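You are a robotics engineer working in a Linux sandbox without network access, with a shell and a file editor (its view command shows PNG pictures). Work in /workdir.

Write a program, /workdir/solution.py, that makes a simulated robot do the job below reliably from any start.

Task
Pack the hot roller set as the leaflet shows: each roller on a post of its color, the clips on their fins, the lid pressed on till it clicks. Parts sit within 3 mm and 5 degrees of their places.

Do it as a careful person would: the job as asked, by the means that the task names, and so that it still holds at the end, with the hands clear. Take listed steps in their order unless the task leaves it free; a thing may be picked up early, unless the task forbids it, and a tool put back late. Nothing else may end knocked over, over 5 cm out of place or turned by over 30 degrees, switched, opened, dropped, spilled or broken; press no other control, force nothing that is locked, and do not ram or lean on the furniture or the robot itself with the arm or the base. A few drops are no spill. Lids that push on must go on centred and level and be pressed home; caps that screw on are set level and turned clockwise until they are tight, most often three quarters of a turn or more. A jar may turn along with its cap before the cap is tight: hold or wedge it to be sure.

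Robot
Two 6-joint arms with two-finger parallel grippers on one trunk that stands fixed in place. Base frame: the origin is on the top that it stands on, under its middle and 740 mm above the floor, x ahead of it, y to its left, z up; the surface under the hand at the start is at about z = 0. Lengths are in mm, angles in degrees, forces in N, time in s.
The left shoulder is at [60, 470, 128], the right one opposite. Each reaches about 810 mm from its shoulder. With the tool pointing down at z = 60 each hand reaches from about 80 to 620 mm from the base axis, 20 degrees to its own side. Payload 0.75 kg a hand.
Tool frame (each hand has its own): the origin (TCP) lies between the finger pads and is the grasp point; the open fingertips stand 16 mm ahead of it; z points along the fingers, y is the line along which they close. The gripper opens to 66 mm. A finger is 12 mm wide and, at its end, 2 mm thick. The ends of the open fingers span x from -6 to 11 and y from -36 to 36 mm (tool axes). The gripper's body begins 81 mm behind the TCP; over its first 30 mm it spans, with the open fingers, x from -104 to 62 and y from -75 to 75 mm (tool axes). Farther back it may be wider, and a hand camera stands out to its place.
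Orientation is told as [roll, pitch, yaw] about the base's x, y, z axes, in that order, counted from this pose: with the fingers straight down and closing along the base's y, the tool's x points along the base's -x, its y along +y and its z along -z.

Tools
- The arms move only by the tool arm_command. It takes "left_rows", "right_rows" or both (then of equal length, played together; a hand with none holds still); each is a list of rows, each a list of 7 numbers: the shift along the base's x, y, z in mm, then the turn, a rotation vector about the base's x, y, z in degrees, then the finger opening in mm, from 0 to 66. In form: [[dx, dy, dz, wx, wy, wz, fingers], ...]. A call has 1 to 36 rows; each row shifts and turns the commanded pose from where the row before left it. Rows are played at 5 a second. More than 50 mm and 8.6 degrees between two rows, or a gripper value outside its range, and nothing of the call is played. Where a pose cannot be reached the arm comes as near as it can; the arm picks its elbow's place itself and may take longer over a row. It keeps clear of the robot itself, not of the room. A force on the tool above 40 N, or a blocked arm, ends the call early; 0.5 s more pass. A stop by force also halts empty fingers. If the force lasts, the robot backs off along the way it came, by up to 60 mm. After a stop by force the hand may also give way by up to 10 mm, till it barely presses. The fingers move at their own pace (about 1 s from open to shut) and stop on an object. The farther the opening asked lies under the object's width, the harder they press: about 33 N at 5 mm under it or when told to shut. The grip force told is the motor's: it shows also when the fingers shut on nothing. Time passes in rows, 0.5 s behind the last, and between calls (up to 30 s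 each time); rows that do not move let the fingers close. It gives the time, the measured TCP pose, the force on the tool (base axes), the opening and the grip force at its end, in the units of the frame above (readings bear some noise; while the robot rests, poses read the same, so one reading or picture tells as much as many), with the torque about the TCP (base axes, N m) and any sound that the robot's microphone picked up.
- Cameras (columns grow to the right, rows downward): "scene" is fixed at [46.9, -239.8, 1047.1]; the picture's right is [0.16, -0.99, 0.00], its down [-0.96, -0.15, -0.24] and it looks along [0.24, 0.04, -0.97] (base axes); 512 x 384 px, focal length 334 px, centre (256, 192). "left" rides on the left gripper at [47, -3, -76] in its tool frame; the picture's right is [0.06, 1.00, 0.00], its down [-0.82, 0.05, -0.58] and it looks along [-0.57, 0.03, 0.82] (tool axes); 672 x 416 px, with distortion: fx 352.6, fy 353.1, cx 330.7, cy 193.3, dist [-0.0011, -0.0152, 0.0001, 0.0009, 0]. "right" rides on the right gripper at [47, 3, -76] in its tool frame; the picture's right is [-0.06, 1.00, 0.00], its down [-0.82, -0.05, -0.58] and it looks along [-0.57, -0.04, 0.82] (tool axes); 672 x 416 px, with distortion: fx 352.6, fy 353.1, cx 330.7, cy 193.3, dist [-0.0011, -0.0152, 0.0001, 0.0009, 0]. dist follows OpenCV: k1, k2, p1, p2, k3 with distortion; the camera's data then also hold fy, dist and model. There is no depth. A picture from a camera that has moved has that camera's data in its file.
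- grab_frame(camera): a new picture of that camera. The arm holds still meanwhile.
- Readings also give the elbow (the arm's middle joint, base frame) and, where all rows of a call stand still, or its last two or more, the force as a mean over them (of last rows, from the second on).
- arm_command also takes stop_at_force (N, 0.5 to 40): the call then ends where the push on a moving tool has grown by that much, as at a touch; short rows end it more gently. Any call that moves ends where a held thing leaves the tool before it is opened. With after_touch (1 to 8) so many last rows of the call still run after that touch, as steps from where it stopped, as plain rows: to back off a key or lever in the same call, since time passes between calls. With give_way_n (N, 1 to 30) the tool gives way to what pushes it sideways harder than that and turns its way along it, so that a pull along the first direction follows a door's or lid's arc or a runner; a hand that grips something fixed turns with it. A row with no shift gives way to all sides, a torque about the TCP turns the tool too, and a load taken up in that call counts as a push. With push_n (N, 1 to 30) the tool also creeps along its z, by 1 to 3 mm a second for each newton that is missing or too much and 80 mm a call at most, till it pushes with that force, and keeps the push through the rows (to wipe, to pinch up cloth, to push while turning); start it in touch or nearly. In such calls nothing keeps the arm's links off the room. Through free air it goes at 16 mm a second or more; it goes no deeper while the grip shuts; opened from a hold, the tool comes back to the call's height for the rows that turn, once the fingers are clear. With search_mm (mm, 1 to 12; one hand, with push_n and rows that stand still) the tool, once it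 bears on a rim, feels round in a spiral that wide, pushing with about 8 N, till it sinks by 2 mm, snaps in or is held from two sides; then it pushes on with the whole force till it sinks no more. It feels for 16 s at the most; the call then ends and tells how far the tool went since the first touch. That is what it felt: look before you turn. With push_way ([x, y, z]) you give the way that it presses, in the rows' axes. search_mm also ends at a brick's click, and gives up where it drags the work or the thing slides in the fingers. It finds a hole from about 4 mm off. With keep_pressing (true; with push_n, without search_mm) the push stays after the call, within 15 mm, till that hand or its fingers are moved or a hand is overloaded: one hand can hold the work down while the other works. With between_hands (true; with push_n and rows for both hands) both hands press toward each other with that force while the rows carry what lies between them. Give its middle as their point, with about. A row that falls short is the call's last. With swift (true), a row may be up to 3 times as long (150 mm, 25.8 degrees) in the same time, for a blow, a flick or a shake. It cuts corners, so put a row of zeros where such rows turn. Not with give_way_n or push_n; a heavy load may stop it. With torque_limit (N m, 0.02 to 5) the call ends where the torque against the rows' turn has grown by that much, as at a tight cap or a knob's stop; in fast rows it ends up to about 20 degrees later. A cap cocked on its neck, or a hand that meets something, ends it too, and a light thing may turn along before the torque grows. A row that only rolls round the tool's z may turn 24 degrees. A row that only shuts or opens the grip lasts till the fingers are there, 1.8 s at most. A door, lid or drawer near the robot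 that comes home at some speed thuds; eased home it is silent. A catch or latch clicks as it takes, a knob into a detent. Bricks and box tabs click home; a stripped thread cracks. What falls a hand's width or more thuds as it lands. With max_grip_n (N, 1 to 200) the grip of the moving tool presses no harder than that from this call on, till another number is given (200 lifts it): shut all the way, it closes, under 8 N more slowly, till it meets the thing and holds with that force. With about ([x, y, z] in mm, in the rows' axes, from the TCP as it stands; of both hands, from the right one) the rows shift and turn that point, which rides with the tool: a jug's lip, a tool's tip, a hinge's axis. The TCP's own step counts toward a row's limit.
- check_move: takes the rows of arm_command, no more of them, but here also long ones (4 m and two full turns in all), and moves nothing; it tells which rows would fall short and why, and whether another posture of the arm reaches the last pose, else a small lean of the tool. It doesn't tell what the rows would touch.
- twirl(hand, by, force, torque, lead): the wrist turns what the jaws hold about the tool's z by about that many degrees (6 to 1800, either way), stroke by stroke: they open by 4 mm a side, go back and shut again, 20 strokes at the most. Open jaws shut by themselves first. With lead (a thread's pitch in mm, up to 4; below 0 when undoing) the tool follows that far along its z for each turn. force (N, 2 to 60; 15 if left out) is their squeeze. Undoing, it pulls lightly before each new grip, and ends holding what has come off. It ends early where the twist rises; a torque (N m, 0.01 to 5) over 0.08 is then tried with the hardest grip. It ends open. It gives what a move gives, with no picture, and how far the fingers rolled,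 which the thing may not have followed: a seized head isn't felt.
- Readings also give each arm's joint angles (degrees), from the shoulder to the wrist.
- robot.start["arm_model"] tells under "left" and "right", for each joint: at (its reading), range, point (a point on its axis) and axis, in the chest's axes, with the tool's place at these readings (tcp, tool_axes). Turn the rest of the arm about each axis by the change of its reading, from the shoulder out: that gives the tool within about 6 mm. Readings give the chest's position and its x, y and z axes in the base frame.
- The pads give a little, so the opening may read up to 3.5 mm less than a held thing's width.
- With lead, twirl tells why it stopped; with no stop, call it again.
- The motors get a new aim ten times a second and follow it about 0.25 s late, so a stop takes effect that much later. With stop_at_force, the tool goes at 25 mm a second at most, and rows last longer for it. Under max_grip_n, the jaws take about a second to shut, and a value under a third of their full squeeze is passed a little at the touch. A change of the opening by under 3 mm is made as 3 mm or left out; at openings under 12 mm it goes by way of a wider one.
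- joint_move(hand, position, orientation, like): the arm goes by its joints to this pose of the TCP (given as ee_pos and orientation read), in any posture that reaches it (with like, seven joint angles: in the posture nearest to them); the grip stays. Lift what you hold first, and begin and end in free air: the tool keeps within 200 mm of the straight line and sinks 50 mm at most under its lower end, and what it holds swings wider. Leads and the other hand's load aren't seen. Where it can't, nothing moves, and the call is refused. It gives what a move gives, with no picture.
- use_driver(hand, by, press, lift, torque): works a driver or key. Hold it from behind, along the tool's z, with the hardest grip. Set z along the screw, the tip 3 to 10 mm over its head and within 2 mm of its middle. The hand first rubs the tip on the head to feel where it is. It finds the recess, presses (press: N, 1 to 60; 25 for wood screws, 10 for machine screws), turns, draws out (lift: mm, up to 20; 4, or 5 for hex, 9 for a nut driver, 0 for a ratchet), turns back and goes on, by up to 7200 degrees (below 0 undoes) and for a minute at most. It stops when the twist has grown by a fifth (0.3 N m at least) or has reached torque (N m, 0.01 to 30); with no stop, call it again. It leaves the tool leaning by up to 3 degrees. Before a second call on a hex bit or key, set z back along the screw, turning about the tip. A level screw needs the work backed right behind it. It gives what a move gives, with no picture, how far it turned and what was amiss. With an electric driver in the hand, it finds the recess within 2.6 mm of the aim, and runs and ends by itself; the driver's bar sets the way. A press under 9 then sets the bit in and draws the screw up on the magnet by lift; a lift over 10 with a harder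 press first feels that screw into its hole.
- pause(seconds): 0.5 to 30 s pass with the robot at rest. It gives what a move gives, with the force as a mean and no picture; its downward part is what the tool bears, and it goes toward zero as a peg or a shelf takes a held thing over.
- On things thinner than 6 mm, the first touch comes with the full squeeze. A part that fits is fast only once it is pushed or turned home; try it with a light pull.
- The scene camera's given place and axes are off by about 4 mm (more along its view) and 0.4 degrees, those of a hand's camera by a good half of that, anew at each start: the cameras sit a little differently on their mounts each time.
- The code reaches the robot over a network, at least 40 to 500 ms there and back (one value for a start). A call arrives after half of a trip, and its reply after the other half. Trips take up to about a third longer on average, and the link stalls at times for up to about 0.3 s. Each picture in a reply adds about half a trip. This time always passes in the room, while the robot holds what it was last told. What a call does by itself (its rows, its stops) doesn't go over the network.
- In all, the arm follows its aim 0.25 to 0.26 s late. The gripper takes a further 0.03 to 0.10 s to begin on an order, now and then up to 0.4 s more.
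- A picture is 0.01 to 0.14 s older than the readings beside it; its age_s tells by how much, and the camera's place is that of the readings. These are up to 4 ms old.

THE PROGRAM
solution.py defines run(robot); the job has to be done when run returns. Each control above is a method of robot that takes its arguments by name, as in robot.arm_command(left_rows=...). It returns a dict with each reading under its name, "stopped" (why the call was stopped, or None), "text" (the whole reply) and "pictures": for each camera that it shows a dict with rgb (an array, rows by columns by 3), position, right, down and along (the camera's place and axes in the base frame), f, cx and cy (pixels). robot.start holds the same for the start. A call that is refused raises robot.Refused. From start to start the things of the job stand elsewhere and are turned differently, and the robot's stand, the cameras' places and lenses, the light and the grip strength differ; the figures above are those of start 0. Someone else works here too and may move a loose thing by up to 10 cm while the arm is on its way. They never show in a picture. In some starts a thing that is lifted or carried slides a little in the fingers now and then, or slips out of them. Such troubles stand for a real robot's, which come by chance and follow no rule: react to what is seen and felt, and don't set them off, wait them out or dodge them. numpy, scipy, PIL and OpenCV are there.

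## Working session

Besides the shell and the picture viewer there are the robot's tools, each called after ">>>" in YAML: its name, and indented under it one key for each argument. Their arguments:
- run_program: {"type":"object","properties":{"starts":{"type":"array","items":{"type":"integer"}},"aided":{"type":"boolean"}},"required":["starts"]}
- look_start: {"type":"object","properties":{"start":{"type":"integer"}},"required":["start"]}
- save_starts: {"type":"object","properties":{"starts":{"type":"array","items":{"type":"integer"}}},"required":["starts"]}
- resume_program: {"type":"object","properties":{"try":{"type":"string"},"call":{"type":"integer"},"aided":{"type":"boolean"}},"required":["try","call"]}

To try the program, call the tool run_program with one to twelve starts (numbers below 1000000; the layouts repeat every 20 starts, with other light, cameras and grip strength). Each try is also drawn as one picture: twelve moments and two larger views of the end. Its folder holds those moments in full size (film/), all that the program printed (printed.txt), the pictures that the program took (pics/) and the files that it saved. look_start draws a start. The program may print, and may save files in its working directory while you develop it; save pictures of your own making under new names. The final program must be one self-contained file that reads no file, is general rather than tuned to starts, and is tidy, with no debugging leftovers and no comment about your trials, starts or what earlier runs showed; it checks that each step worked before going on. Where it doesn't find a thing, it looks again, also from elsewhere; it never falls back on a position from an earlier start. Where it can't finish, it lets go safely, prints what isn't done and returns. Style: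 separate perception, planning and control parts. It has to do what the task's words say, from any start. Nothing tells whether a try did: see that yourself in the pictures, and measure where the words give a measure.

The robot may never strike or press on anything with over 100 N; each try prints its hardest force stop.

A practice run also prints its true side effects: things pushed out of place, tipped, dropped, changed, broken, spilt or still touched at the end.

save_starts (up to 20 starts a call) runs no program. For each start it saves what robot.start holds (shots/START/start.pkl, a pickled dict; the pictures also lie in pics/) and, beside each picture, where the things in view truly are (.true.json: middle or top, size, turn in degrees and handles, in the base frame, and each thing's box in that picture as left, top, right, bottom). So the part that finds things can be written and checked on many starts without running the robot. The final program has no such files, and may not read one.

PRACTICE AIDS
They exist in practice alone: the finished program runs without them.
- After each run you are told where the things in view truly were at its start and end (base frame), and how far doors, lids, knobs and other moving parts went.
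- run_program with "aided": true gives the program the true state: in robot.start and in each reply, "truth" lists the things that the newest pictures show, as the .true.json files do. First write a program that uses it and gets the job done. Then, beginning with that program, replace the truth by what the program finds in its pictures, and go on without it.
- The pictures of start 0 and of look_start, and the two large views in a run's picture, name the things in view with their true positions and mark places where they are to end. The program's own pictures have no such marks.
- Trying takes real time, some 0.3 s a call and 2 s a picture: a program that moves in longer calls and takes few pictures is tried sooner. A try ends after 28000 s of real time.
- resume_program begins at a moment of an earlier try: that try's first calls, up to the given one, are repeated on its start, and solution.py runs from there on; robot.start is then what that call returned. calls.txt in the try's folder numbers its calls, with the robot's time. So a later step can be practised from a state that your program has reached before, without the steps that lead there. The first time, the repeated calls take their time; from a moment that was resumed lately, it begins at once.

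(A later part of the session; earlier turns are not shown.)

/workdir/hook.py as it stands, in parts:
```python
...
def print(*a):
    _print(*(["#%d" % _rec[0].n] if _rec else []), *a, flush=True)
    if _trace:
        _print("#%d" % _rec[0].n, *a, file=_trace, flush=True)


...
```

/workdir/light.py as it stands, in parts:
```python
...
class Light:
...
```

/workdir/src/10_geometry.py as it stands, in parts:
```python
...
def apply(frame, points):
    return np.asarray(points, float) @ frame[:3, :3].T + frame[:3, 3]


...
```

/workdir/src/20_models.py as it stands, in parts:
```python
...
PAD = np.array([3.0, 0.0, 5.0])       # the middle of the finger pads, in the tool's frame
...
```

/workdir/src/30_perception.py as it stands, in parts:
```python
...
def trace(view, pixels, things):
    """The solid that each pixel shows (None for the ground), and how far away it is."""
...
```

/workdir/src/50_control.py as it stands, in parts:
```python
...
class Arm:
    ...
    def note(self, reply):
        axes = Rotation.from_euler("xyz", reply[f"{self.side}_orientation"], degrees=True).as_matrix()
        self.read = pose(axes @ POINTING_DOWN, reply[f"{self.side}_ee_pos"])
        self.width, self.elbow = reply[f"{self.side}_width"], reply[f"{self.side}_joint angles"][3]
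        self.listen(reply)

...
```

>>> run_program:
  starts: [260,261,262,263,264,265,266,267,268,269,270,271]

```text
start 260: the program ran to its end; ended at 682 s after 385 calls; force stops 0; side effects: none; picture: runs/026_start260/film.png
truly, at the start (base frame, mm): large hot roller middle [302.0, -202.0, 41.0], turned 36.0 degrees; large hot roller middle [386.0, -261.0, 41.0], turned -48.0 degrees; large hot roller middle [475.0, -216.0, 41.0], turned -175.0 degrees; medium hot roller middle [517.0, -307.0, 42.0], turned -155.0 degrees; medium hot roller middle [423.0, -199.0, 41.0], turned 117.0 degrees; medium hot roller middle [305.0, -374.0, 42.0], turned -90.0 degrees; small hot roller middle [166.0, -366.0, 11.0], turned 87.0 degrees; small hot roller middle [358.0, -181.0, 41.0], turned -162.0 degrees; small hot roller middle [354.0, -372.0, 42.0], turned -34.0 degrees; roller clip middle [137.0, -191.0, 19.0], turned 25.0 degrees; roller clip middle [215.0, -242.0, 28.0], turned -25.0 degrees; roller clip middle [285.0, -321.0, 29.0], turned 23.0 degrees; roller case lid middle [352.0, 191.0, 59.0], turned 179.0 degrees; lavender guest soap middle [417.0, 430.0, 19.0], turned -86.0 degrees; bamboo drain grid middle [450.0, 528.0, 19.0], turned -2.0 degrees; lavender guest soap middle [483.0, 430.0, 19.0], turned -93.0 degrees
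truly, at the end (base frame, mm): large hot roller middle [402.0, -2.0, 83.0], turned 43.0 degrees; large hot roller middle [402.0, 40.0, 83.0], turned -14.0 degrees; large hot roller middle [402.0, -44.0, 83.0], turned -117.0 degrees; medium hot roller middle [352.0, 40.0, 83.0], turned -114.0 degrees; medium hot roller middle [352.0, -44.0, 83.0], turned 145.0 degrees; medium hot roller middle [352.0, -2.0, 83.0], turned -46.0 degrees; small hot roller middle [308.0, -44.0, 83.0], turned 124.0 degrees; small hot roller middle [308.0, 40.0, 83.0], turned -154.0 degrees; small hot roller middle [308.0, -2.0, 83.0], turned -1.0 degrees; roller clip middle [406.0, -98.0, 70.0], turned -90.0 degrees; roller clip middle [358.0, -99.0, 70.0], turned -90.0 degrees; roller clip middle [309.0, -99.0, 70.0], turned -90.0 degrees; roller case lid middle [358.0, -30.0, 94.0], turned 90.0 degrees; blue guest towel middle [349.0, -552.0, 22.0], its own corners [[425.0, -649.0, 3.0], [329.0, -586.0, 3.0], [217.0, -589.0, 34.0], [402.0, -404.0, 13.0]], 30% lying open; lavender guest soap middle [417.0, 430.0, 19.0], turned -86.0 degrees; bamboo drain grid middle [450.0, 528.0, 19.0], turned -2.0 degrees
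The set is packed and shut.

start 261: the program ran to its end; ended at 581 s after 377 calls; force stops 0; side effects: none; picture: runs/026_start261/film.png
truly, at the start (base frame, mm): large hot roller middle [460.0, -163.0, 41.0], turned -84.0 degrees; large hot roller middle [372.0, -293.0, 41.0], turned 81.0 degrees; large hot roller middle [315.0, -281.0, 41.0], turned -102.0 degrees; medium hot roller middle [425.0, -324.0, 42.0], turned -142.0 degrees; medium hot roller middle [287.0, -331.0, 42.0], turned 176.0 degrees; medium hot roller middle [492.0, -230.0, 41.0], turned -109.0 degrees; small hot roller middle [411.0, -374.0, 42.0], turned 155.0 degrees; small hot roller middle [218.0, -324.0, 42.0], turned 91.0 degrees; small hot roller middle [383.0, -183.0, 41.0], turned -58.0 degrees; roller clip middle [226.0, 83.0, 28.0], turned -7.0 degrees; roller clip middle [200.0, -184.0, 28.0], turned 113.0 degrees; roller clip middle [495.0, -300.0, 28.0], turned -155.0 degrees; roller case lid middle [375.0, 229.0, 59.0], turned 18.0 degrees; hot roller case middle [358.0, -30.0, 52.0], turned -90.0 degrees; roller board middle [358.0, -30.0, 5.0], turned -90.0 degrees; hot roller leaflet middle [643.0, -20.0, 133.0], turned -91.0 degrees
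truly, at the end (base frame, mm): large hot roller middle [402.0, 40.0, 83.0], turned -68.0 degrees; large hot roller middle [402.0, -44.0, 83.0], turned 114.0 degrees; large hot roller middle [402.0, -2.0, 83.0], turned -81.0 degrees; medium hot roller middle [352.0, -44.0, 83.0], turned -82.0 degrees; medium hot roller middle [352.0, -2.0, 83.0], turned -159.0 degrees; medium hot roller middle [353.0, 40.0, 83.0], turned -79.0 degrees; small hot roller middle [308.0, -3.0, 83.0], turned -173.0 degrees; small hot roller middle [308.0, -44.0, 83.0], turned 85.0 degrees; small hot roller middle [309.0, 40.0, 83.0], turned -44.0 degrees; roller clip middle [406.0, -100.0, 70.0], turned -90.0 degrees; roller clip middle [360.0, -98.0, 70.0], turned 90.0 degrees; roller clip middle [311.0, -99.0, 70.0], turned -90.0 degrees; roller case lid middle [358.0, -30.0, 94.0], turned -90.0 degrees; blue guest towel middle [348.0, -552.0, 22.0], its own corners [[424.0, -650.0, 3.0], [329.0, -587.0, 3.0], [217.0, -589.0, 35.0], [401.0, -404.0, 13.0]], 30% lying open; lavender guest soap middle [417.0, 430.0, 19.0], turned -86.0 degrees; bamboo drain grid middle [450.0, 528.0, 19.0], turned -2.0 degrees
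The set is packed and shut.

start 262: the program ran to its end; ended at 1085 s after 525 calls; force stops 0; side effects: none; picture: runs/026_start262/film.png
truly, at the start (base frame, mm): large hot roller middle [374.0, -213.0, 41.0], turned 2.0 degrees; large hot roller middle [422.0, -157.0, 41.0], turned -12.0 degrees; large hot roller middle [318.0, -259.0, 42.0], turned 155.0 degrees; medium hot roller middle [449.0, -272.0, 42.0], turned -166.0 degrees; medium hot roller middle [408.0, -100.0, 41.0], turned -20.0 degrees; medium hot roller middle [476.0, -159.0, 41.0], turned -42.0 degrees; small hot roller middle [374.0, -273.0, 42.0], turned 57.0 degrees; small hot roller middle [502.0, -240.0, 41.0], turned -18.0 degrees; small hot roller middle [313.0, -208.0, 41.0], turned 21.0 degrees; roller clip middle [295.0, -105.0, 28.0], turned -126.0 degrees; roller clip middle [135.0, -123.0, 19.0], turned 174.0 degrees; roller clip middle [253.0, -223.0, 28.0], turned -84.0 degrees; roller case lid middle [338.0, 348.0, 59.0], turned -94.0 degrees; hot roller case middle [358.0, 70.0, 52.0], turned -90.0 degrees; roller board middle [358.0, 70.0, 5.0], turned -90.0 degrees; blue guest towel middle [349.0, -452.0, 22.0], its own corners [[425.0, -549.0, 3.0], [329.0, -486.0, 3.0], [217.0, -489.0, 34.0], [402.0, -304.0, 13.0]], 30% lying open
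truly, at the end (base frame, mm): large hot roller middle [402.0, 141.0, 83.0], turned 59.0 degrees; large hot roller middle [402.0, 99.0, 83.0], turned 9.0 degrees; large hot roller middle [402.0, 57.0, 83.0], turned -178.0 degrees; medium hot roller middle [352.0, 141.0, 83.0], turned -62.0 degrees; medium hot roller middle [352.0, 99.0, 83.0], turned -15.0 degrees; medium hot roller middle [352.0, 57.0, 83.0], turned -22.0 degrees; small hot roller middle [308.0, 57.0, 83.0], turned 86.0 degrees; small hot roller middle [308.0, 98.0, 83.0], turned 20.0 degrees; small hot roller middle [308.0, 141.0, 83.0], turned 92.0 degrees; roller clip middle [407.0, 2.0, 70.0], turned -90.0 degrees; roller clip middle [360.0, 2.0, 70.0], turned 90.0 degrees; roller clip middle [312.0, 2.0, 70.0], turned -90.0 degrees; roller case lid middle [358.0, 71.0, 94.0], turned -89.0 degrees; blue guest towel middle [349.0, -451.0, 22.0], its own corners [[425.0, -549.0, 3.0], [329.0, -486.0, 3.0], [216.0, -488.0, 34.0], [399.0, -301.0, 12.0]], 31% lying open; lavender guest soap middle [483.0, 530.0, 19.0], turned -93.0 degrees; soap board middle [563.0, 580.0, 4.0], turned -90.0 degrees
clip 3: the clip slipped out of the hand
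clip 3: the clip does not sit right
The set is packed and shut.

start 263: the program ran to its end; ended at 667 s after 382 calls; force stops 0; side effects: none; picture: runs/026_start263/film.png
truly, at the start (base frame, mm): large hot roller middle [322.0, -327.0, 41.0], turned -137.0 degrees; large hot roller middle [396.0, -368.0, 42.0], turned 16.0 degrees; large hot roller middle [411.0, -309.0, 41.0], turned 58.0 degrees; medium hot roller middle [444.0, -237.0, 41.0], turned 0.0 degrees; medium hot roller middle [453.0, -364.0, 42.0], turned 117.0 degrees; medium hot roller middle [513.0, -321.0, 41.0], turned 126.0 degrees; small hot roller middle [497.0, -152.0, 41.0], turned 174.0 degrees; small hot roller middle [309.0, -234.0, 41.0], turned -20.0 degrees; small hot roller middle [331.0, -195.0, 41.0], turned -90.0 degrees; roller clip middle [208.0, -201.0, 28.0], turned 17.0 degrees; roller clip middle [254.0, -223.0, 28.0], turned -7.0 degrees; roller clip middle [384.0, -243.0, 28.0], turned -134.0 degrees; roller case lid middle [363.0, 268.0, 59.0], turned 23.0 degrees; hot roller case middle [358.0, -30.0, 52.0], turned -90.0 degrees; roller board middle [358.0, -30.0, 5.0], turned -90.0 degrees; hot roller leaflet middle [645.0, -31.0, 133.0], turned -89.0 degrees
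truly, at the end (base frame, mm): large hot roller middle [402.0, -44.0, 83.0], turned 114.0 degrees; large hot roller middle [402.0, 40.0, 83.0], turned 64.0 degrees; large hot roller middle [402.0, -2.0, 83.0], turned 87.0 degrees; medium hot roller middle [352.0, 40.0, 83.0], turned 29.0 degrees; medium hot roller middle [352.0, -1.0, 83.0], turned 169.0 degrees; medium hot roller middle [352.0, -44.0, 83.0], turned 168.0 degrees; small hot roller middle [309.0, 40.0, 83.0], turned -160.0 degrees; small hot roller middle [308.0, -2.0, 83.0], turned -29.0 degrees; small hot roller middle [308.0, -44.0, 83.0], turned -94.0 degrees; roller clip middle [407.0, -98.0, 70.0], turned -90.0 degrees; roller clip middle [309.0, -99.0, 70.0], turned -90.0 degrees; roller case lid middle [358.0, -30.0, 94.0], turned -90.0 degrees; blue guest towel middle [348.0, -552.0, 22.0], its own corners [[425.0, -649.0, 3.0], [329.0, -586.0, 3.0], [216.0, -588.0, 34.0], [402.0, -404.0, 13.0]], 31% lying open; lavender guest soap middle [417.0, 430.0, 19.0], turned -86.0 degrees; bamboo drain grid middle [450.0, 528.0, 19.0], turned -2.0 degrees; lavender guest soap middle [483.0, 430.0, 19.0], turned -93.0 degrees
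teal roller 1: the teal roller slipped out of the hand
The set is packed and shut.

start 264: the program ran to its end; ended at 833 s after 480 calls; force stops 0; side effects: none; picture: runs/026_start264/film.png
truly, at the start (base frame, mm): large hot roller middle [510.0, -246.0, 41.0], turned 13.0 degrees; large hot roller middle [392.0, -212.0, 41.0], turned 164.0 degrees; large hot roller middle [304.0, -163.0, 41.0], turned -40.0 degrees; medium hot roller middle [338.0, -278.0, 42.0], turned -15.0 degrees; medium hot roller middle [488.0, -190.0, 41.0], turned -67.0 degrees; medium hot roller middle [284.0, -277.0, 42.0], turned 45.0 degrees; small hot roller middle [419.0, -161.0, 41.0], turned -21.0 degrees; small hot roller middle [460.0, -101.0, 41.0], turned -86.0 degrees; small hot roller middle [343.0, -82.0, 41.0], turned -159.0 degrees; roller clip middle [71.0, -95.0, 19.0], turned 169.0 degrees; roller clip middle [281.0, -89.0, 28.0], turned 19.0 degrees; roller clip middle [305.0, -232.0, 28.0], turned -86.0 degrees; roller case lid middle [325.0, 310.0, 59.0], turned -90.0 degrees; hot roller case middle [358.0, 70.0, 52.0], turned -90.0 degrees; roller board middle [358.0, 70.0, 5.0], turned -90.0 degrees; blue guest towel middle [348.0, -452.0, 22.0], its own corners [[424.0, -550.0, 3.0], [329.0, -487.0, 3.0], [217.0, -489.0, 34.0], [402.0, -304.0, 13.0]], 30% lying open
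truly, at the end (base frame, mm): large hot roller middle [403.0, 56.0, 83.0], turned 45.0 degrees; large hot roller middle [403.0, 98.0, 83.0], turned 179.0 degrees; large hot roller middle [403.0, 140.0, 83.0], turned 30.0 degrees; medium hot roller middle [353.0, 140.0, 83.0], turned 94.0 degrees; medium hot roller middle [353.0, 98.0, 83.0], turned -39.0 degrees; medium hot roller middle [353.0, 55.0, 83.0], turned 67.0 degrees; small hot roller middle [309.0, 55.0, 83.0], turned -12.0 degrees; small hot roller middle [309.0, 97.0, 83.0], turned -67.0 degrees; small hot roller middle [309.0, 140.0, 83.0], turned -152.0 degrees; roller clip middle [312.0, 1.0, 70.0], turned 90.0 degrees; roller clip middle [358.0, 1.0, 70.0], turned 90.0 degrees; roller clip middle [409.0, 1.0, 70.0], turned 90.0 degrees; roller case lid middle [359.0, 70.0, 94.0], turned -89.0 degrees; blue guest towel middle [348.0, -452.0, 22.0], its own corners [[424.0, -550.0, 3.0], [329.0, -487.0, 3.0], [216.0, -489.0, 34.0], [402.0, -304.0, 13.0]], 30% lying open; lavender guest soap middle [417.0, 530.0, 19.0], turned -86.0 degrees; lavender guest soap middle [483.0, 530.0, 19.0], turned -93.0 degrees
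The set is packed and shut.

start 265: the program ran to its end; ended at 795 s after 398 calls; force stops 0; side effects: none; picture: runs/026_start265/film.png
truly, at the start (base frame, mm): large hot roller middle [464.0, -113.0, 41.0], turned -42.0 degrees; large hot roller middle [373.0, -252.0, 42.0], turned -91.0 degrees; large hot roller middle [393.0, -164.0, 42.0], turned -94.0 degrees; medium hot roller middle [496.0, -252.0, 42.0], turned 64.0 degrees; medium hot roller middle [424.0, -243.0, 42.0], turned 179.0 degrees; medium hot roller middle [405.0, -331.0, 42.0], turned 86.0 degrees; small hot roller middle [361.0, -325.0, 42.0], turned 44.0 degrees; small hot roller middle [470.0, -198.0, 42.0], turned 168.0 degrees; small hot roller middle [314.0, -206.0, 42.0], turned 139.0 degrees; roller clip middle [112.0, -164.0, 19.0], turned 66.0 degrees; roller clip middle [231.0, -195.0, 29.0], turned 37.0 degrees; roller clip middle [290.0, -319.0, 29.0], turned -107.0 degrees; roller case lid middle [352.0, 303.0, 59.0], turned -128.0 degrees; hot roller case middle [358.0, 20.0, 53.0], turned -90.0 degrees; roller board middle [358.0, 20.0, 5.0], turned -90.0 degrees; blue guest towel middle [348.0, -502.0, 22.0], its own corners [[424.0, -600.0, 3.0], [329.0, -537.0, 3.0], [217.0, -539.0, 35.0], [402.0, -355.0, 13.0]], 30% lying open
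truly, at the end (base frame, mm): large hot roller middle [402.0, 49.0, 83.0], turned -18.0 degrees; large hot roller middle [403.0, 7.0, 83.0], turned -57.0 degrees; large hot roller middle [402.0, 91.0, 83.0], turned -31.0 degrees; medium hot roller middle [352.0, 48.0, 83.0], turned 101.0 degrees; medium hot roller middle [353.0, 90.0, 83.0], turned -114.0 degrees; medium hot roller middle [352.0, 6.0, 83.0], turned 143.0 degrees; small hot roller middle [309.0, 6.0, 83.0], turned 92.0 degrees; small hot roller middle [308.0, 90.0, 83.0], turned -159.0 degrees; small hot roller middle [309.0, 48.0, 83.0], turned 154.0 degrees; roller clip middle [408.0, -48.0, 70.0], turned 90.0 degrees; roller clip middle [312.0, -49.0, 70.0], turned -90.0 degrees; roller clip middle [360.0, -48.0, 70.0], turned -90.0 degrees; roller case lid middle [359.0, 21.0, 94.0], turned 91.0 degrees; blue guest towel middle [348.0, -502.0, 22.0], its own corners [[424.0, -600.0, 3.0], [329.0, -537.0, 3.0], [216.0, -539.0, 34.0], [401.0, -354.0, 13.0]], 30% lying open; lavender guest soap middle [417.0, 480.0, 19.0], turned -86.0 degrees; bamboo drain grid middle [450.0, 578.0, 19.0], turned -2.0 degrees
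The set is packed and shut.

start 266: the program ran to its end; ended at 658 s after 395 calls; force stops 0; side effects: none; picture: runs/026_start266/film.png
truly, at the start (base frame, mm): large hot roller middle [348.0, -173.0, 41.0], turned -169.0 degrees; large hot roller middle [396.0, -332.0, 42.0], turned -110.0 degrees; large hot roller middle [315.0, -284.0, 42.0], turned -48.0 degrees; medium hot roller middle [456.0, -146.0, 41.0], turned -104.0 degrees; medium hot roller middle [392.0, -230.0, 42.0], turned -57.0 degrees; medium hot roller middle [303.0, -366.0, 42.0], turned -70.0 degrees; small hot roller middle [257.0, -359.0, 42.0], turned 89.0 degrees; small hot roller middle [482.0, -307.0, 42.0], turned 23.0 degrees; small hot roller middle [310.0, -227.0, 42.0], turned -22.0 degrees; roller clip middle [231.0, -210.0, 29.0], turned -90.0 degrees; roller clip middle [168.0, -263.0, 19.0], turned -55.0 degrees; roller clip middle [219.0, -371.0, 29.0], turned -176.0 degrees; roller case lid middle [356.0, 253.0, 59.0], turned -5.0 degrees; hot roller case middle [358.0, -30.0, 53.0], turned -90.0 degrees; roller board middle [358.0, -30.0, 5.0], turned -90.0 degrees; hot roller leaflet middle [631.0, -2.0, 133.0], turned -90.0 degrees
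truly, at the end (base frame, mm): large hot roller middle [402.0, 40.0, 83.0], turned -156.0 degrees; large hot roller middle [402.0, -2.0, 83.0], turned -65.0 degrees; large hot roller middle [402.0, -44.0, 83.0], turned -74.0 degrees; medium hot roller middle [352.0, -2.0, 83.0], turned -14.0 degrees; medium hot roller middle [352.0, 40.0, 83.0], turned -35.0 degrees; medium hot roller middle [352.0, -43.0, 83.0], turned -15.0 degrees; small hot roller middle [308.0, -44.0, 83.0], turned 110.0 degrees; small hot roller middle [308.0, -2.0, 83.0], turned 41.0 degrees; small hot roller middle [308.0, 40.0, 83.0], turned -12.0 degrees; roller clip middle [407.0, -98.0, 70.0], turned -90.0 degrees; roller clip middle [359.0, -98.0, 70.0], turned -90.0 degrees; roller clip middle [309.0, -99.0, 70.0], turned 90.0 degrees; roller case lid middle [358.0, -30.0, 94.0], turned -90.0 degrees; blue guest towel middle [348.0, -552.0, 22.0], its own corners [[424.0, -650.0, 3.0], [329.0, -587.0, 3.0], [216.0, -589.0, 34.0], [401.0, -404.0, 13.0]], 30% lying open; bamboo drain grid middle [450.0, 528.0, 19.0], turned -2.0 degrees; soap board middle [563.0, 480.0, 4.0], turned -90.0 degrees
teal roller 3: the teal roller slipped out of the hand
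The set is packed and shut.

start 267: the program ran to its end; ended at 609 s after 351 calls; force stops 0; side effects: none; picture: runs/026_start267/film.png
truly, at the start (base frame, mm): large hot roller middle [412.0, -198.0, 41.0], turned -42.0 degrees; large hot roller middle [366.0, -360.0, 42.0], turned 26.0 degrees; large hot roller middle [372.0, -292.0, 41.0], turned 43.0 degrees; medium hot roller middle [467.0, -282.0, 41.0], turned 106.0 degrees; medium hot roller middle [430.0, -355.0, 42.0], turned 138.0 degrees; medium hot roller middle [223.0, -369.0, 42.0], turned -175.0 degrees; small hot roller middle [488.0, -154.0, 41.0], turned 137.0 degrees; small hot roller middle [258.0, -326.0, 41.0], turned -47.0 degrees; small hot roller middle [314.0, -301.0, 41.0], turned 97.0 degrees; roller clip middle [256.0, -181.0, 28.0], turned -171.0 degrees; roller clip middle [215.0, -235.0, 28.0], turned -28.0 degrees; roller clip middle [347.0, -203.0, 28.0], turned -54.0 degrees; roller case lid middle [368.0, 234.0, 59.0], turned 50.0 degrees; hot roller case middle [358.0, -30.0, 52.0], turned -90.0 degrees; roller board middle [358.0, -30.0, 5.0], turned -90.0 degrees; blue guest towel middle [348.0, -552.0, 22.0], its own corners [[424.0, -650.0, 3.0], [329.0, -587.0, 3.0], [217.0, -589.0, 35.0], [401.0, -404.0, 13.0]], 30% lying open
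truly, at the end (base frame, mm): large hot roller middle [402.0, 40.0, 83.0], turned -8.0 degrees; large hot roller middle [401.0, -2.0, 83.0], turned 72.0 degrees; large hot roller middle [402.0, -44.0, 83.0], turned 73.0 degrees; medium hot roller middle [351.0, 39.0, 83.0], turned 149.0 degrees; medium hot roller middle [351.0, -2.0, 83.0], turned -175.0 degrees; medium hot roller middle [351.0, -45.0, 83.0], turned 90.0 degrees; small hot roller middle [308.0, 39.0, 83.0], turned 168.0 degrees; small hot roller middle [307.0, -44.0, 83.0], turned -37.0 degrees; small hot roller middle [307.0, -3.0, 83.0], turned 112.0 degrees; roller clip middle [309.0, -100.0, 70.0], turned 90.0 degrees; roller clip middle [357.0, -99.0, 70.0], turned -90.0 degrees; roller clip middle [406.0, -99.0, 70.0], turned -90.0 degrees; roller case lid middle [358.0, -30.0, 94.0], turned -89.0 degrees; blue guest towel middle [348.0, -552.0, 22.0], its own corners [[424.0, -650.0, 3.0], [329.0, -587.0, 3.0], [217.0, -589.0, 35.0], [401.0, -404.0, 13.0]], 30% lying open; lavender guest soap middle [417.0, 430.0, 19.0], turned -86.0 degrees; bamboo drain grid middle [450.0, 528.0, 19.0], turned -2.0 degrees
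The set is packed and shut.

start 268: the simulator could not run this start; take another

start 269: the program ran to its end; ended at 836 s after 438 calls; force stops 1, the hardest at 40 N; side effects: none; picture: runs/026_start269/film.png
truly, at the start (base frame, mm): large hot roller middle [300.0, -418.0, 42.0], turned 110.0 degrees; large hot roller middle [364.0, -371.0, 41.0], turned 10.0 degrees; large hot roller middle [366.0, -244.0, 41.0], turned -112.0 degrees; medium hot roller middle [377.0, -309.0, 41.0], turned 56.0 degrees; medium hot roller middle [464.0, -242.0, 41.0], turned -81.0 degrees; medium hot roller middle [465.0, -417.0, 42.0], turned -163.0 degrees; small hot roller middle [421.0, -248.0, 41.0], turned 164.0 degrees; small hot roller middle [216.0, -419.0, 42.0], turned 40.0 degrees; small hot roller middle [368.0, -422.0, 42.0], turned 2.0 degrees; roller clip middle [253.0, -245.0, 28.0], turned -78.0 degrees; roller clip middle [201.0, -237.0, 28.0], turned -15.0 degrees; roller clip middle [515.0, -357.0, 28.0], turned 67.0 degrees; roller case lid middle [381.0, 209.0, 59.0], turned -81.0 degrees; bamboo drain grid middle [450.0, 478.0, 19.0], turned -2.0 degrees; lavender guest soap middle [417.0, 380.0, 19.0], turned -86.0 degrees; lavender guest soap middle [483.0, 380.0, 19.0], turned -93.0 degrees
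truly, at the end (base frame, mm): large hot roller middle [403.0, -52.0, 83.0], turned 155.0 degrees; large hot roller middle [402.0, -94.0, 83.0], turned 71.0 degrees; large hot roller middle [402.0, -11.0, 83.0], turned -84.0 degrees; medium hot roller middle [352.0, -52.0, 83.0], turned 101.0 degrees; medium hot roller middle [353.0, -94.0, 83.0], turned -20.0 degrees; medium hot roller middle [353.0, -10.0, 83.0], turned -117.0 degrees; small hot roller middle [308.0, -11.0, 83.0], turned -176.0 degrees; small hot roller middle [308.0, -95.0, 83.0], turned 15.0 degrees; small hot roller middle [308.0, -53.0, 83.0], turned 41.0 degrees; roller clip middle [405.0, -149.0, 70.0], turned -89.0 degrees; roller clip middle [358.0, -149.0, 70.0], turned -90.0 degrees; roller clip middle [312.0, -149.0, 70.0], turned 90.0 degrees; roller case lid middle [358.0, -81.0, 94.0], turned -90.0 degrees; blue guest towel middle [349.0, -601.0, 22.0], its own corners [[425.0, -699.0, 3.0], [329.0, -636.0, 3.0], [217.0, -639.0, 34.0], [401.0, -453.0, 13.0]], 31% lying open; lavender guest soap middle [417.0, 380.0, 19.0], turned -86.0 degrees; bamboo drain grid middle [450.0, 478.0, 19.0], turned -2.0 degrees
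lid: the lid slipped out of the hand
lid: the lid slipped out of the hand
lid: the left arm was not able to get there
lid: the lid is no longer where it was
The set is packed and shut.

start 270: the program ran to its end; ended at 618 s after 388 calls; force stops 0; side effects: none; picture: runs/026_start270/film.png
truly, at the start (base frame, mm): large hot roller middle [483.0, -195.0, 41.0], turned 80.0 degrees; large hot roller middle [510.0, -292.0, 41.0], turned -89.0 degrees; large hot roller middle [324.0, -197.0, 41.0], turned 16.0 degrees; medium hot roller middle [298.0, -118.0, 41.0], turned 102.0 degrees; medium hot roller middle [396.0, -274.0, 41.0], turned 169.0 degrees; medium hot roller middle [262.0, -323.0, 42.0], turned 154.0 degrees; small hot roller middle [351.0, -253.0, 41.0], turned -138.0 degrees; small hot roller middle [408.0, -198.0, 41.0], turned -90.0 degrees; small hot roller middle [398.0, -332.0, 42.0], turned 79.0 degrees; roller clip middle [258.0, -221.0, 28.0], turned -31.0 degrees; roller clip middle [146.0, -166.0, 19.0], turned -24.0 degrees; roller clip middle [214.0, -316.0, 29.0], turned 167.0 degrees; roller case lid middle [398.0, 260.0, 59.0], turned -87.0 degrees; hot roller case middle [358.0, 20.0, 52.0], turned -90.0 degrees; roller board middle [358.0, 20.0, 5.0], turned -90.0 degrees; hot roller leaflet middle [637.0, 5.0, 133.0], turned -90.0 degrees
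truly, at the end (base frame, mm): large hot roller middle [402.0, 48.0, 83.0], turned 108.0 degrees; large hot roller middle [402.0, 6.0, 83.0], turned -55.0 degrees; large hot roller middle [402.0, 91.0, 83.0], turned 67.0 degrees; medium hot roller middle [352.0, 91.0, 83.0], turned 117.0 degrees; medium hot roller middle [352.0, 6.0, 83.0], turned 171.0 degrees; medium hot roller middle [352.0, 49.0, 83.0], turned -178.0 degrees; small hot roller middle [308.0, 48.0, 83.0], turned -113.0 degrees; small hot roller middle [308.0, 90.0, 83.0], turned -76.0 degrees; small hot roller middle [308.0, 6.0, 83.0], turned 96.0 degrees; roller clip middle [407.0, -49.0, 70.0], turned -90.0 degrees; roller clip middle [360.0, -48.0, 70.0], turned -90.0 degrees; roller clip middle [311.0, -48.0, 70.0], turned 90.0 degrees; roller case lid middle [358.0, 21.0, 94.0], turned -89.0 degrees; blue guest towel middle [348.0, -502.0, 22.0], its own corners [[424.0, -600.0, 3.0], [329.0, -537.0, 3.0], [216.0, -539.0, 34.0], [401.0, -354.0, 13.0]], 30% lying open; lavender guest soap middle [417.0, 480.0, 19.0], turned -86.0 degrees; lavender guest soap middle [483.0, 480.0, 19.0], turned -93.0 degrees
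The set is packed and shut.

start 271: the program ran to its end; ended at 805 s after 466 calls; force stops 0; side effects: none; picture: runs/026_start271/film.png
truly, at the start (base frame, mm): large hot roller middle [488.0, -107.0, 41.0], turned 97.0 degrees; large hot roller middle [413.0, -244.0, 42.0], turned 49.0 degrees; large hot roller middle [300.0, -157.0, 41.0], turned -53.0 degrees; medium hot roller middle [448.0, -186.0, 42.0], turned -61.0 degrees; medium hot roller middle [371.0, -67.0, 41.0], turned 173.0 degrees; medium hot roller middle [229.0, -269.0, 42.0], turned 163.0 degrees; small hot roller middle [321.0, -265.0, 42.0], turned 121.0 degrees; small hot roller middle [315.0, -72.0, 41.0], turned -169.0 degrees; small hot roller middle [466.0, -238.0, 42.0], turned -74.0 degrees; roller clip middle [199.0, -158.0, 28.0], turned -155.0 degrees; roller clip middle [238.0, -121.0, 28.0], turned -75.0 degrees; roller clip middle [253.0, -223.0, 29.0], turned -84.0 degrees; roller case lid middle [375.0, 358.0, 59.0], turned 99.0 degrees; hot roller case middle [358.0, 70.0, 52.0], turned -90.0 degrees; roller board middle [358.0, 70.0, 5.0], turned -90.0 degrees; hot roller leaflet middle [644.0, 102.0, 133.0], turned -89.0 degrees
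truly, at the end (base frame, mm): large hot roller middle [402.0, 57.0, 83.0], turned 120.0 degrees; large hot roller middle [402.0, 98.0, 83.0], turned 63.0 degrees; large hot roller middle [402.0, 140.0, 83.0], turned 7.0 degrees; medium hot roller middle [352.0, 56.0, 83.0], turned -37.0 degrees; medium hot roller middle [352.0, 140.0, 83.0], turned -165.0 degrees; medium hot roller middle [352.0, 98.0, 83.0], turned 173.0 degrees; small hot roller middle [308.0, 56.0, 83.0], turned 135.0 degrees; small hot roller middle [308.0, 140.0, 83.0], turned -154.0 degrees; small hot roller middle [308.0, 98.0, 83.0], turned -49.0 degrees; roller clip middle [405.0, 2.0, 70.0], turned -90.0 degrees; roller clip middle [309.0, 1.0, 70.0], turned -90.0 degrees; roller clip middle [358.0, 1.0, 70.0], turned 90.0 degrees; roller case lid middle [358.0, 70.0, 94.0], turned 91.0 degrees; blue guest towel middle [348.0, -452.0, 22.0], its own corners [[424.0, -550.0, 3.0], [329.0, -487.0, 3.0], [216.0, -489.0, 34.0], [401.0, -304.0, 13.0]], 30% lying open; lavender guest soap middle [417.0, 530.0, 19.0], turned -86.0 degrees; lavender guest soap middle [483.0, 530.0, 19.0], turned -93.0 degrees
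clip 2: the clip is no longer where it was
clip 2: the clip cannot be put in as it sits in the hand
The set is packed and shut.
```

```bash
cd /workdir; tail -125 runs/026_start269/calls.txt | awk '{printf "%s:%s:%s  ", $1,$2,substr($4,1,4)} END {print ""}'; ls runs/026_start269/pics | grep png | tail -50 | tr '\n' ' '; ls runs/026_start269/film
```

```text
314:581.6:arm_  315:582.9:arm_  316:585.8:arm_  317:586.2:grab  318:588.4:arm_  319:589.9:arm_  320:592.9:arm_  321:595.2:arm_  322:596.8:arm_  323:598.8:arm_  324:602.5:arm_  325:602.8:grab  326:605.0:arm_  327:605.4:grab  328:609.0:arm_  329:609.5:grab  330:612.1:arm_  331:612.5:grab  332:615.5:arm_  333:616.0:grab  334:619.6:arm_  335:622.2:arm_  336:622.5:grab  337:626.3:arm_  338:626.6:grab  339:629.3:arm_  340:629.7:grab  341:631.0:arm_  342:633.6:arm_  343:635.3:arm_  344:637.0:arm_  345:638.8:arm_  346:640.7:arm_  347:642.1:arm_  348:645.3:arm_  349:645.6:grab  350:647.6:arm_  351:648.0:grab  352:651.7:arm_  353:652.1:grab  354:654.8:arm_  355:655.3:grab  356:656.6:arm_  357:658.9:arm_  358:660.6:arm_  359:662.4:arm_  360:664.3:arm_  361:666.2:arm_  362:667.7:arm_  363:670.6:arm_  364:671.0:grab  365:673.0:arm_  366:673.3:grab  367:676.9:arm_  368:677.3:grab  369:679.9:arm_  370:680.3:grab  371:681.7:arm_  372:684.0:arm_  373:685.7:arm_  374:687.8:arm_  375:690.1:arm_  376:690.5:grab  377:694.8:arm_  378:696.1:arm_  379:700.3:arm_  380:700.7:grab  381:704.1:arm_  382:706.1:arm_  383:707.5:arm_  384:711.2:arm_  385:714.8:arm_  386:720.1:arm_  387:721.6:arm_  388:723.5:arm_  389:727.1:arm_  390:727.5:grab  391:732.1:arm_  392:734.1:arm_  393:738.5:arm_  394:742.8:arm_  395:747.8:arm_  396:749.2:arm_  397:751.4:arm_  398:753.3:arm_  399:757.8:arm_  400:758.1:grab  401:763.1:arm_  402:764.8:arm_  403:765.3:grab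  404:768.8:arm_  405:770.8:arm_  406:772.4:arm_  407:774.3:arm_  408:778.4:arm_  409:778.7:grab  410:780.5:arm_  411:780.9:grab  412:782.9:arm_  413:783.3:grab  414:785.7:arm_  415:786.1:grab  416:788.4:arm_  417:788.7:grab  418:793.4:arm_  419:793.8:grab  420:796.1:arm_  421:796.5:grab  422:797.9:arm_  423:800.2:arm_  424:802.0:arm_  425:803.7:arm_  426:806.6:arm_  427:807.0:grab  428:811.2:arm_  429:812.5:arm_  430:817.3:arm_  431:817.6:grab  432:821.6:arm_  433:823.1:arm_  434:827.0:arm_  435:828.5:arm_  436:830.2:arm_  437:834.5:arm_  438:835.5:arm_  
281_right.png 286_right.png 293_right.png 295_right.png 297_right.png 300_right.png 306_right.png 310_right.png 320_right.png 322_right.png 324_right.png 326_right.png 333_right.png 337_right.png 344_right.png 346_right.png 348_right.png 351_right.png 357_right.png 361_right.png 370_right.png 372_right.png 374_right.png 376_right.png 378_right.png 381_left.png 383_left.png 385_left.png 395_left.png 397_left.png 399_left.png 401_left.png 411_left.png 413_left.png 415_left.png 417_left.png 423_left.png 428_left.png 438_left.png 449_left.png 452_left.png 459_left.png 461_left.png 463_left.png 465_left.png 467_left.png 469_left.png 471_left.png 477_left.png 481_left.png 00_0s.png
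01_45s.png
02_74s.png
03_115s.png
04_143s.png
05_204s.png
06_261s.png
07_367s.png
08_457s.png
09_631s.png
10_739s.png
11_836s.png
```

View /workdir/runs/026_start269/film.png

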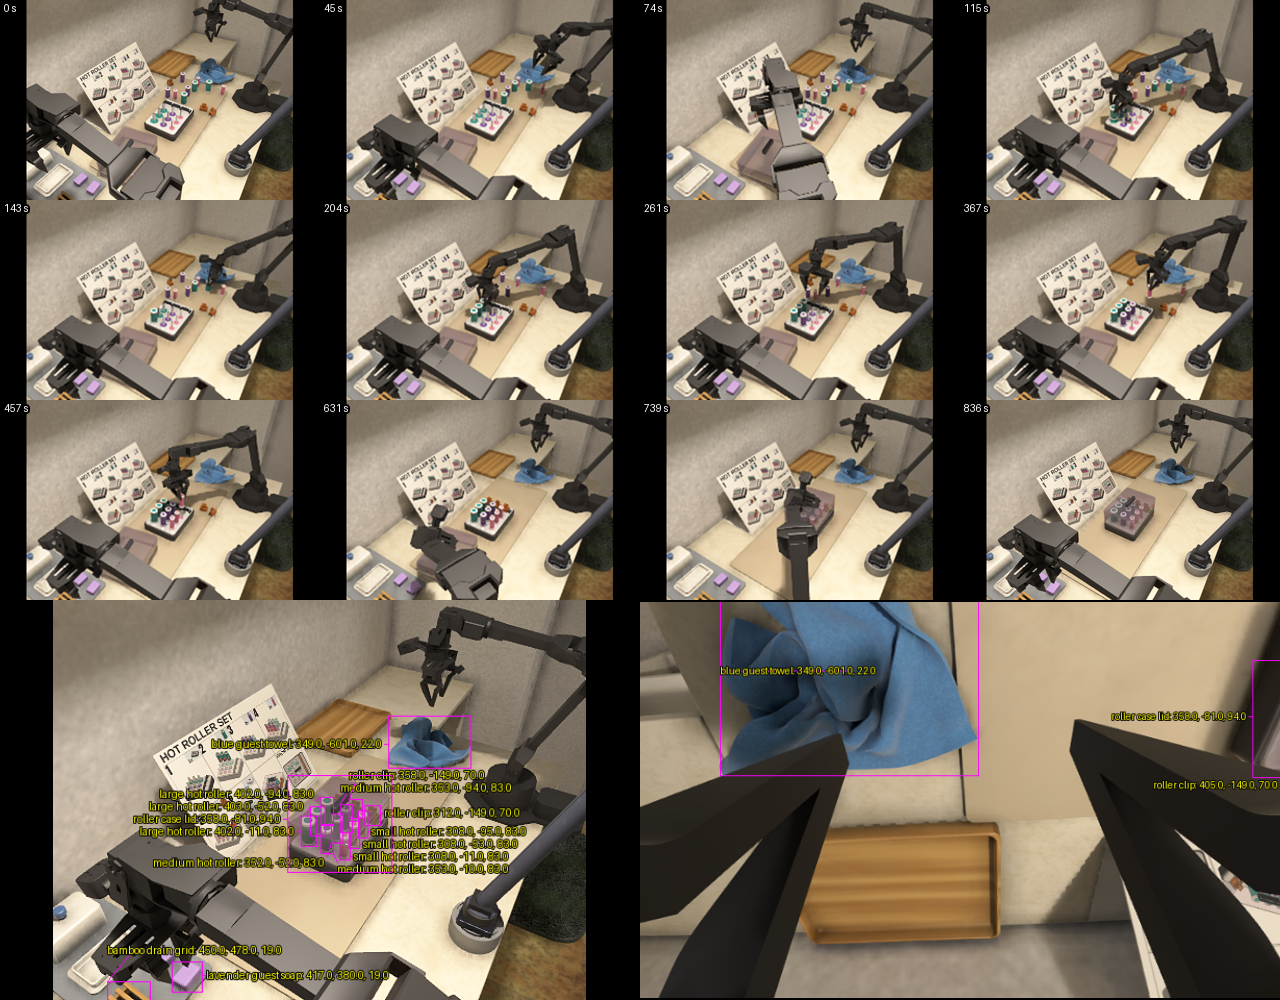

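```bash
cd /workdir && cat > /tmp/t6.py <<'EOF'
exec(open('/workdir/light.py').read())
import re,glob
for d in sys.argv[1:]:
    run=os.path.basename(d); tr=open(d+'/trace.txt').read()
    picks=re.findall(r'(\d+)-(\d+) pick\(<(\w)\d+ lid\[(.*?)\]t(\d+)L? lean (\d+)',tr)
    if not picks: continue
    try: l=Light(run)
    except Exception as e:
        print(run,e); continue
    for a,b,h,mid,t,lean in picks:
        b=int(b); h={'l':'left','r':'right'}[h]; arm=l.arm[h]; r=l.log[b-1][2]; r0=l.log[b-2][2]; r1=l.log[b][2]
        if h+'_ee_pos' not in r1 or h+'_ee_pos' not in r0: continue
        arm.note(r0); z0=apply(arm.tool,PAD)[2]; arm.note(r); z=apply(arm.tool,PAD)[2]; lz=float(mid.split(',')[2])
        print(run[-7:],h[0],'lean',lean,'t',t,'pad z',round(z0,1),round(z,1),'lid mid',lz,'w',r[h+'_width'],'f',r[h+'_grasp_force'],'-> w',r1[h+'_width'],r1[h+'_grasp_force'],'rows',len(l.log[b][1].get(h+'_rows',[])),(r1['stopped'] or '')[:22], 'stop' if r0['stopped'] else '')
EOF
python3 /tmp/t6.py runs/02[0-5]_* 2>&1 | sort -k4,4n
```

```text
024_start232 'left'
025_start252 'left'
tart188 l lean 10 t 0 pad z 109.7 109.4 lid mid 61.0 w 15.6 f 32.5 -> w 15.6 32.9 rows 11  
tart228 l lean 10 t 0 pad z 107.8 107.5 lid mid 61.0 w 15.7 f 22.4 -> w 15.7 22.4 rows 11  
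tart194 l lean 11 t 30 pad z 147.7 147.2 lid mid 106.0 w 15.7 f 33.2 -> w 15.7 33.2 rows 29  
tart194 l lean 15 t 1 pad z 107.5 106.9 lid mid 61.0 w 15.7 f 33.0 -> w 9.0 0.0 rows 10  
tart234 l lean 15 t 1 pad z 108.3 107.5 lid mid 60.0 w 15.7 f 32.5 -> w 15.7 32.8 rows 10  
tart182 l lean 20 t 0 pad z 109.2 108.7 lid mid 62.0 w 15.6 f 32.2 -> w 15.6 33.2 rows 9  
tart191 l lean 20 t 1 pad z 109.1 108.5 lid mid 61.0 w 15.7 f 32.8 -> w 15.7 33.3 rows 9  
tart222 l lean 20 t 0 pad z 109.5 108.6 lid mid 61.0 w 15.6 f 33.3 -> w 15.6 32.6 rows 9  
tart224 l lean 20 t 0 pad z 108.7 107.7 lid mid 60.0 w 15.5 f 28.7 -> w 15.5 28.7 rows 8  
tart231 l lean 20 t 1 pad z 108.6 107.3 lid mid 60.0 w 15.7 f 32.7 -> w 15.7 32.6 rows 9  
tart244 l lean 20 t 0 pad z 108.6 107.1 lid mid 60.0 w 15.7 f 33.2 -> w 15.7 32.5 rows 8  
tart230 l lean 25 t 0 pad z 108.1 107.7 lid mid 60.0 w 15.5 f 32.8 -> w 15.5 32.6 rows 8  
tart233 l lean 25 t 1 pad z 108.8 107.7 lid mid 61.0 w 15.5 f 33.1 -> w 15.5 32.9 rows 9  
tart185 l lean 30 t 1 pad z 107.8 107.2 lid mid 59.0 w 15.5 f 33.1 -> w 15.5 33.2 rows 26  
tart193 l lean 30 t 0 pad z 108.0 107.3 lid mid 60.0 w 15.7 f 27.4 -> w 15.7 27.3 rows 8  
tart196 l lean 30 t 1 pad z 108.8 108.1 lid mid 61.0 w 15.5 f 32.9 -> w 15.5 32.7 rows 16  
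tart199 l lean 30 t 0 pad z 107.9 106.7 lid mid 59.0 w 15.7 f 20.3 -> w 15.7 19.9 rows 7  
tart225 l lean 30 t 1 pad z 108.2 106.6 lid mid 59.0 w 15.5 f 32.9 -> w 15.5 33.5 rows 26  
tart236 l lean 30 t 1 pad z 107.8 106.6 lid mid 61.0 w 15.6 f 26.7 -> w 15.6 26.9 rows 16  
tart239 l lean 30 t 0 pad z 108.3 108.6 lid mid 59.0 w 15.6 f 27.2 -> w 15.6 26.8 rows 7  
tart181 l lean 35 t 1 pad z 106.7 106.3 lid mid 59.0 w 15.7 f 29.9 -> w 15.7 30.0 rows 22  
tart183 l lean 35 t 1 pad z 108.5 107.6 lid mid 59.0 w 15.6 f 33.2 -> w 15.6 32.4 rows 22  
tart186 l lean 35 t 1 pad z 108.8 108.3 lid mid 60.0 w 15.7 f 27.6 -> w 15.7 27.9 rows 18  
tart220 l lean 35 t 1 pad z 108.9 108.4 lid mid 61.0 w 15.6 f 32.6 -> w 15.6 32.7 rows 19  
tart221 l lean 35 t 1 pad z 108.5 108.6 lid mid 60.0 w 15.5 f 33.0 -> w 15.5 33.2 rows 21  
tart223 l lean 35 t 1 pad z 108.7 108.1 lid mid 60.0 w 15.6 f 20.1 -> w 15.6 20.2 rows 22  
tart235 l lean 35 t 1 pad z 107.1 106.3 lid mid 59.0 w 15.6 f 27.2 -> w 15.6 26.9 rows 20  
tart255 l lean 35 t 1 pad z 106.3 105.4 lid mid 60.0 w 15.6 f 29.2 -> w 15.6 28.8 rows 20  
tart187 l lean 40 t 1 pad z 107.7 107.2 lid mid 60.0 w 15.7 f 32.7 -> w 15.7 33.3 rows 11  
tart226 l lean 40 t 1 pad z 108.5 109.0 lid mid 60.0 w 15.6 f 30.2 -> w 15.6 29.8 rows 19  
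tart227 l lean 40 t 0 pad z 107.9 106.8 lid mid 61.0 w 15.7 f 33.0 -> w 15.7 32.6 rows 27  
tart238 l lean 40 t 1 pad z 107.2 106.2 lid mid 60.0 w 15.7 f 22.9 -> w 15.7 23.3 rows 19  
tart258 l lean 40 t 1 pad z 107.2 107.2 lid mid 60.0 w 15.6 f 33.3 -> w 15.6 33.6 rows 19  
tart229 l lean 45 t 1 pad z 107.6 106.7 lid mid 59.0 w 15.6 f 33.3 -> w 15.6 33.0 rows 7  
tart232 l lean 45 t 0 pad z 107.0 106.7 lid mid 60.0 w 15.6 f 33.5 -> w 15.6 33.4 rows 7  
tart252 l lean 45 t 0 pad z 107.6 108.3 lid mid 60.0 w 15.6 f 29.4 -> w 15.6 28.7 rows 7  
```

```bash
cd /workdir && md5sum solution.py && wc -l solution.py && diff -r src old/src_final && echo same_src; ls runs | tail -15; ls runs/026_start263; ls runs/026_start263/pics | tail -30; cat runs/026_start263/printed.txt | tail -30
```

```text
1acfbd47f97851d00b9cf87d307a3cb6  solution.py
2156 solution.py
same_src
023_start232
024_start232
025_start252
026_start260
026_start261
026_start262
026_start263
026_start264
026_start265
026_start266
026_start267
026_start268
026_start269
026_start270
026_start271
calls.txt
film
film.png
pics
printed.txt
solution.py
366_right.json
366_right.png
370_right.json
370_right.png
378_right.json
378_right.png
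380_right.json
380_right.png
382_right.json
382_right.png
385_right.json
385_right.png
391_right.json
391_right.png
395_right.json
395_right.png
402_right.json
402_right.png
405_right.json
405_right.png
408_left.json
408_left.png
410_left.json
410_left.png
412_left.json
412_left.png
418_left.json
418_left.png
423_left.json
423_left.png
teal roller 1: the teal roller slipped out of the hand
The set is packed and shut.
```

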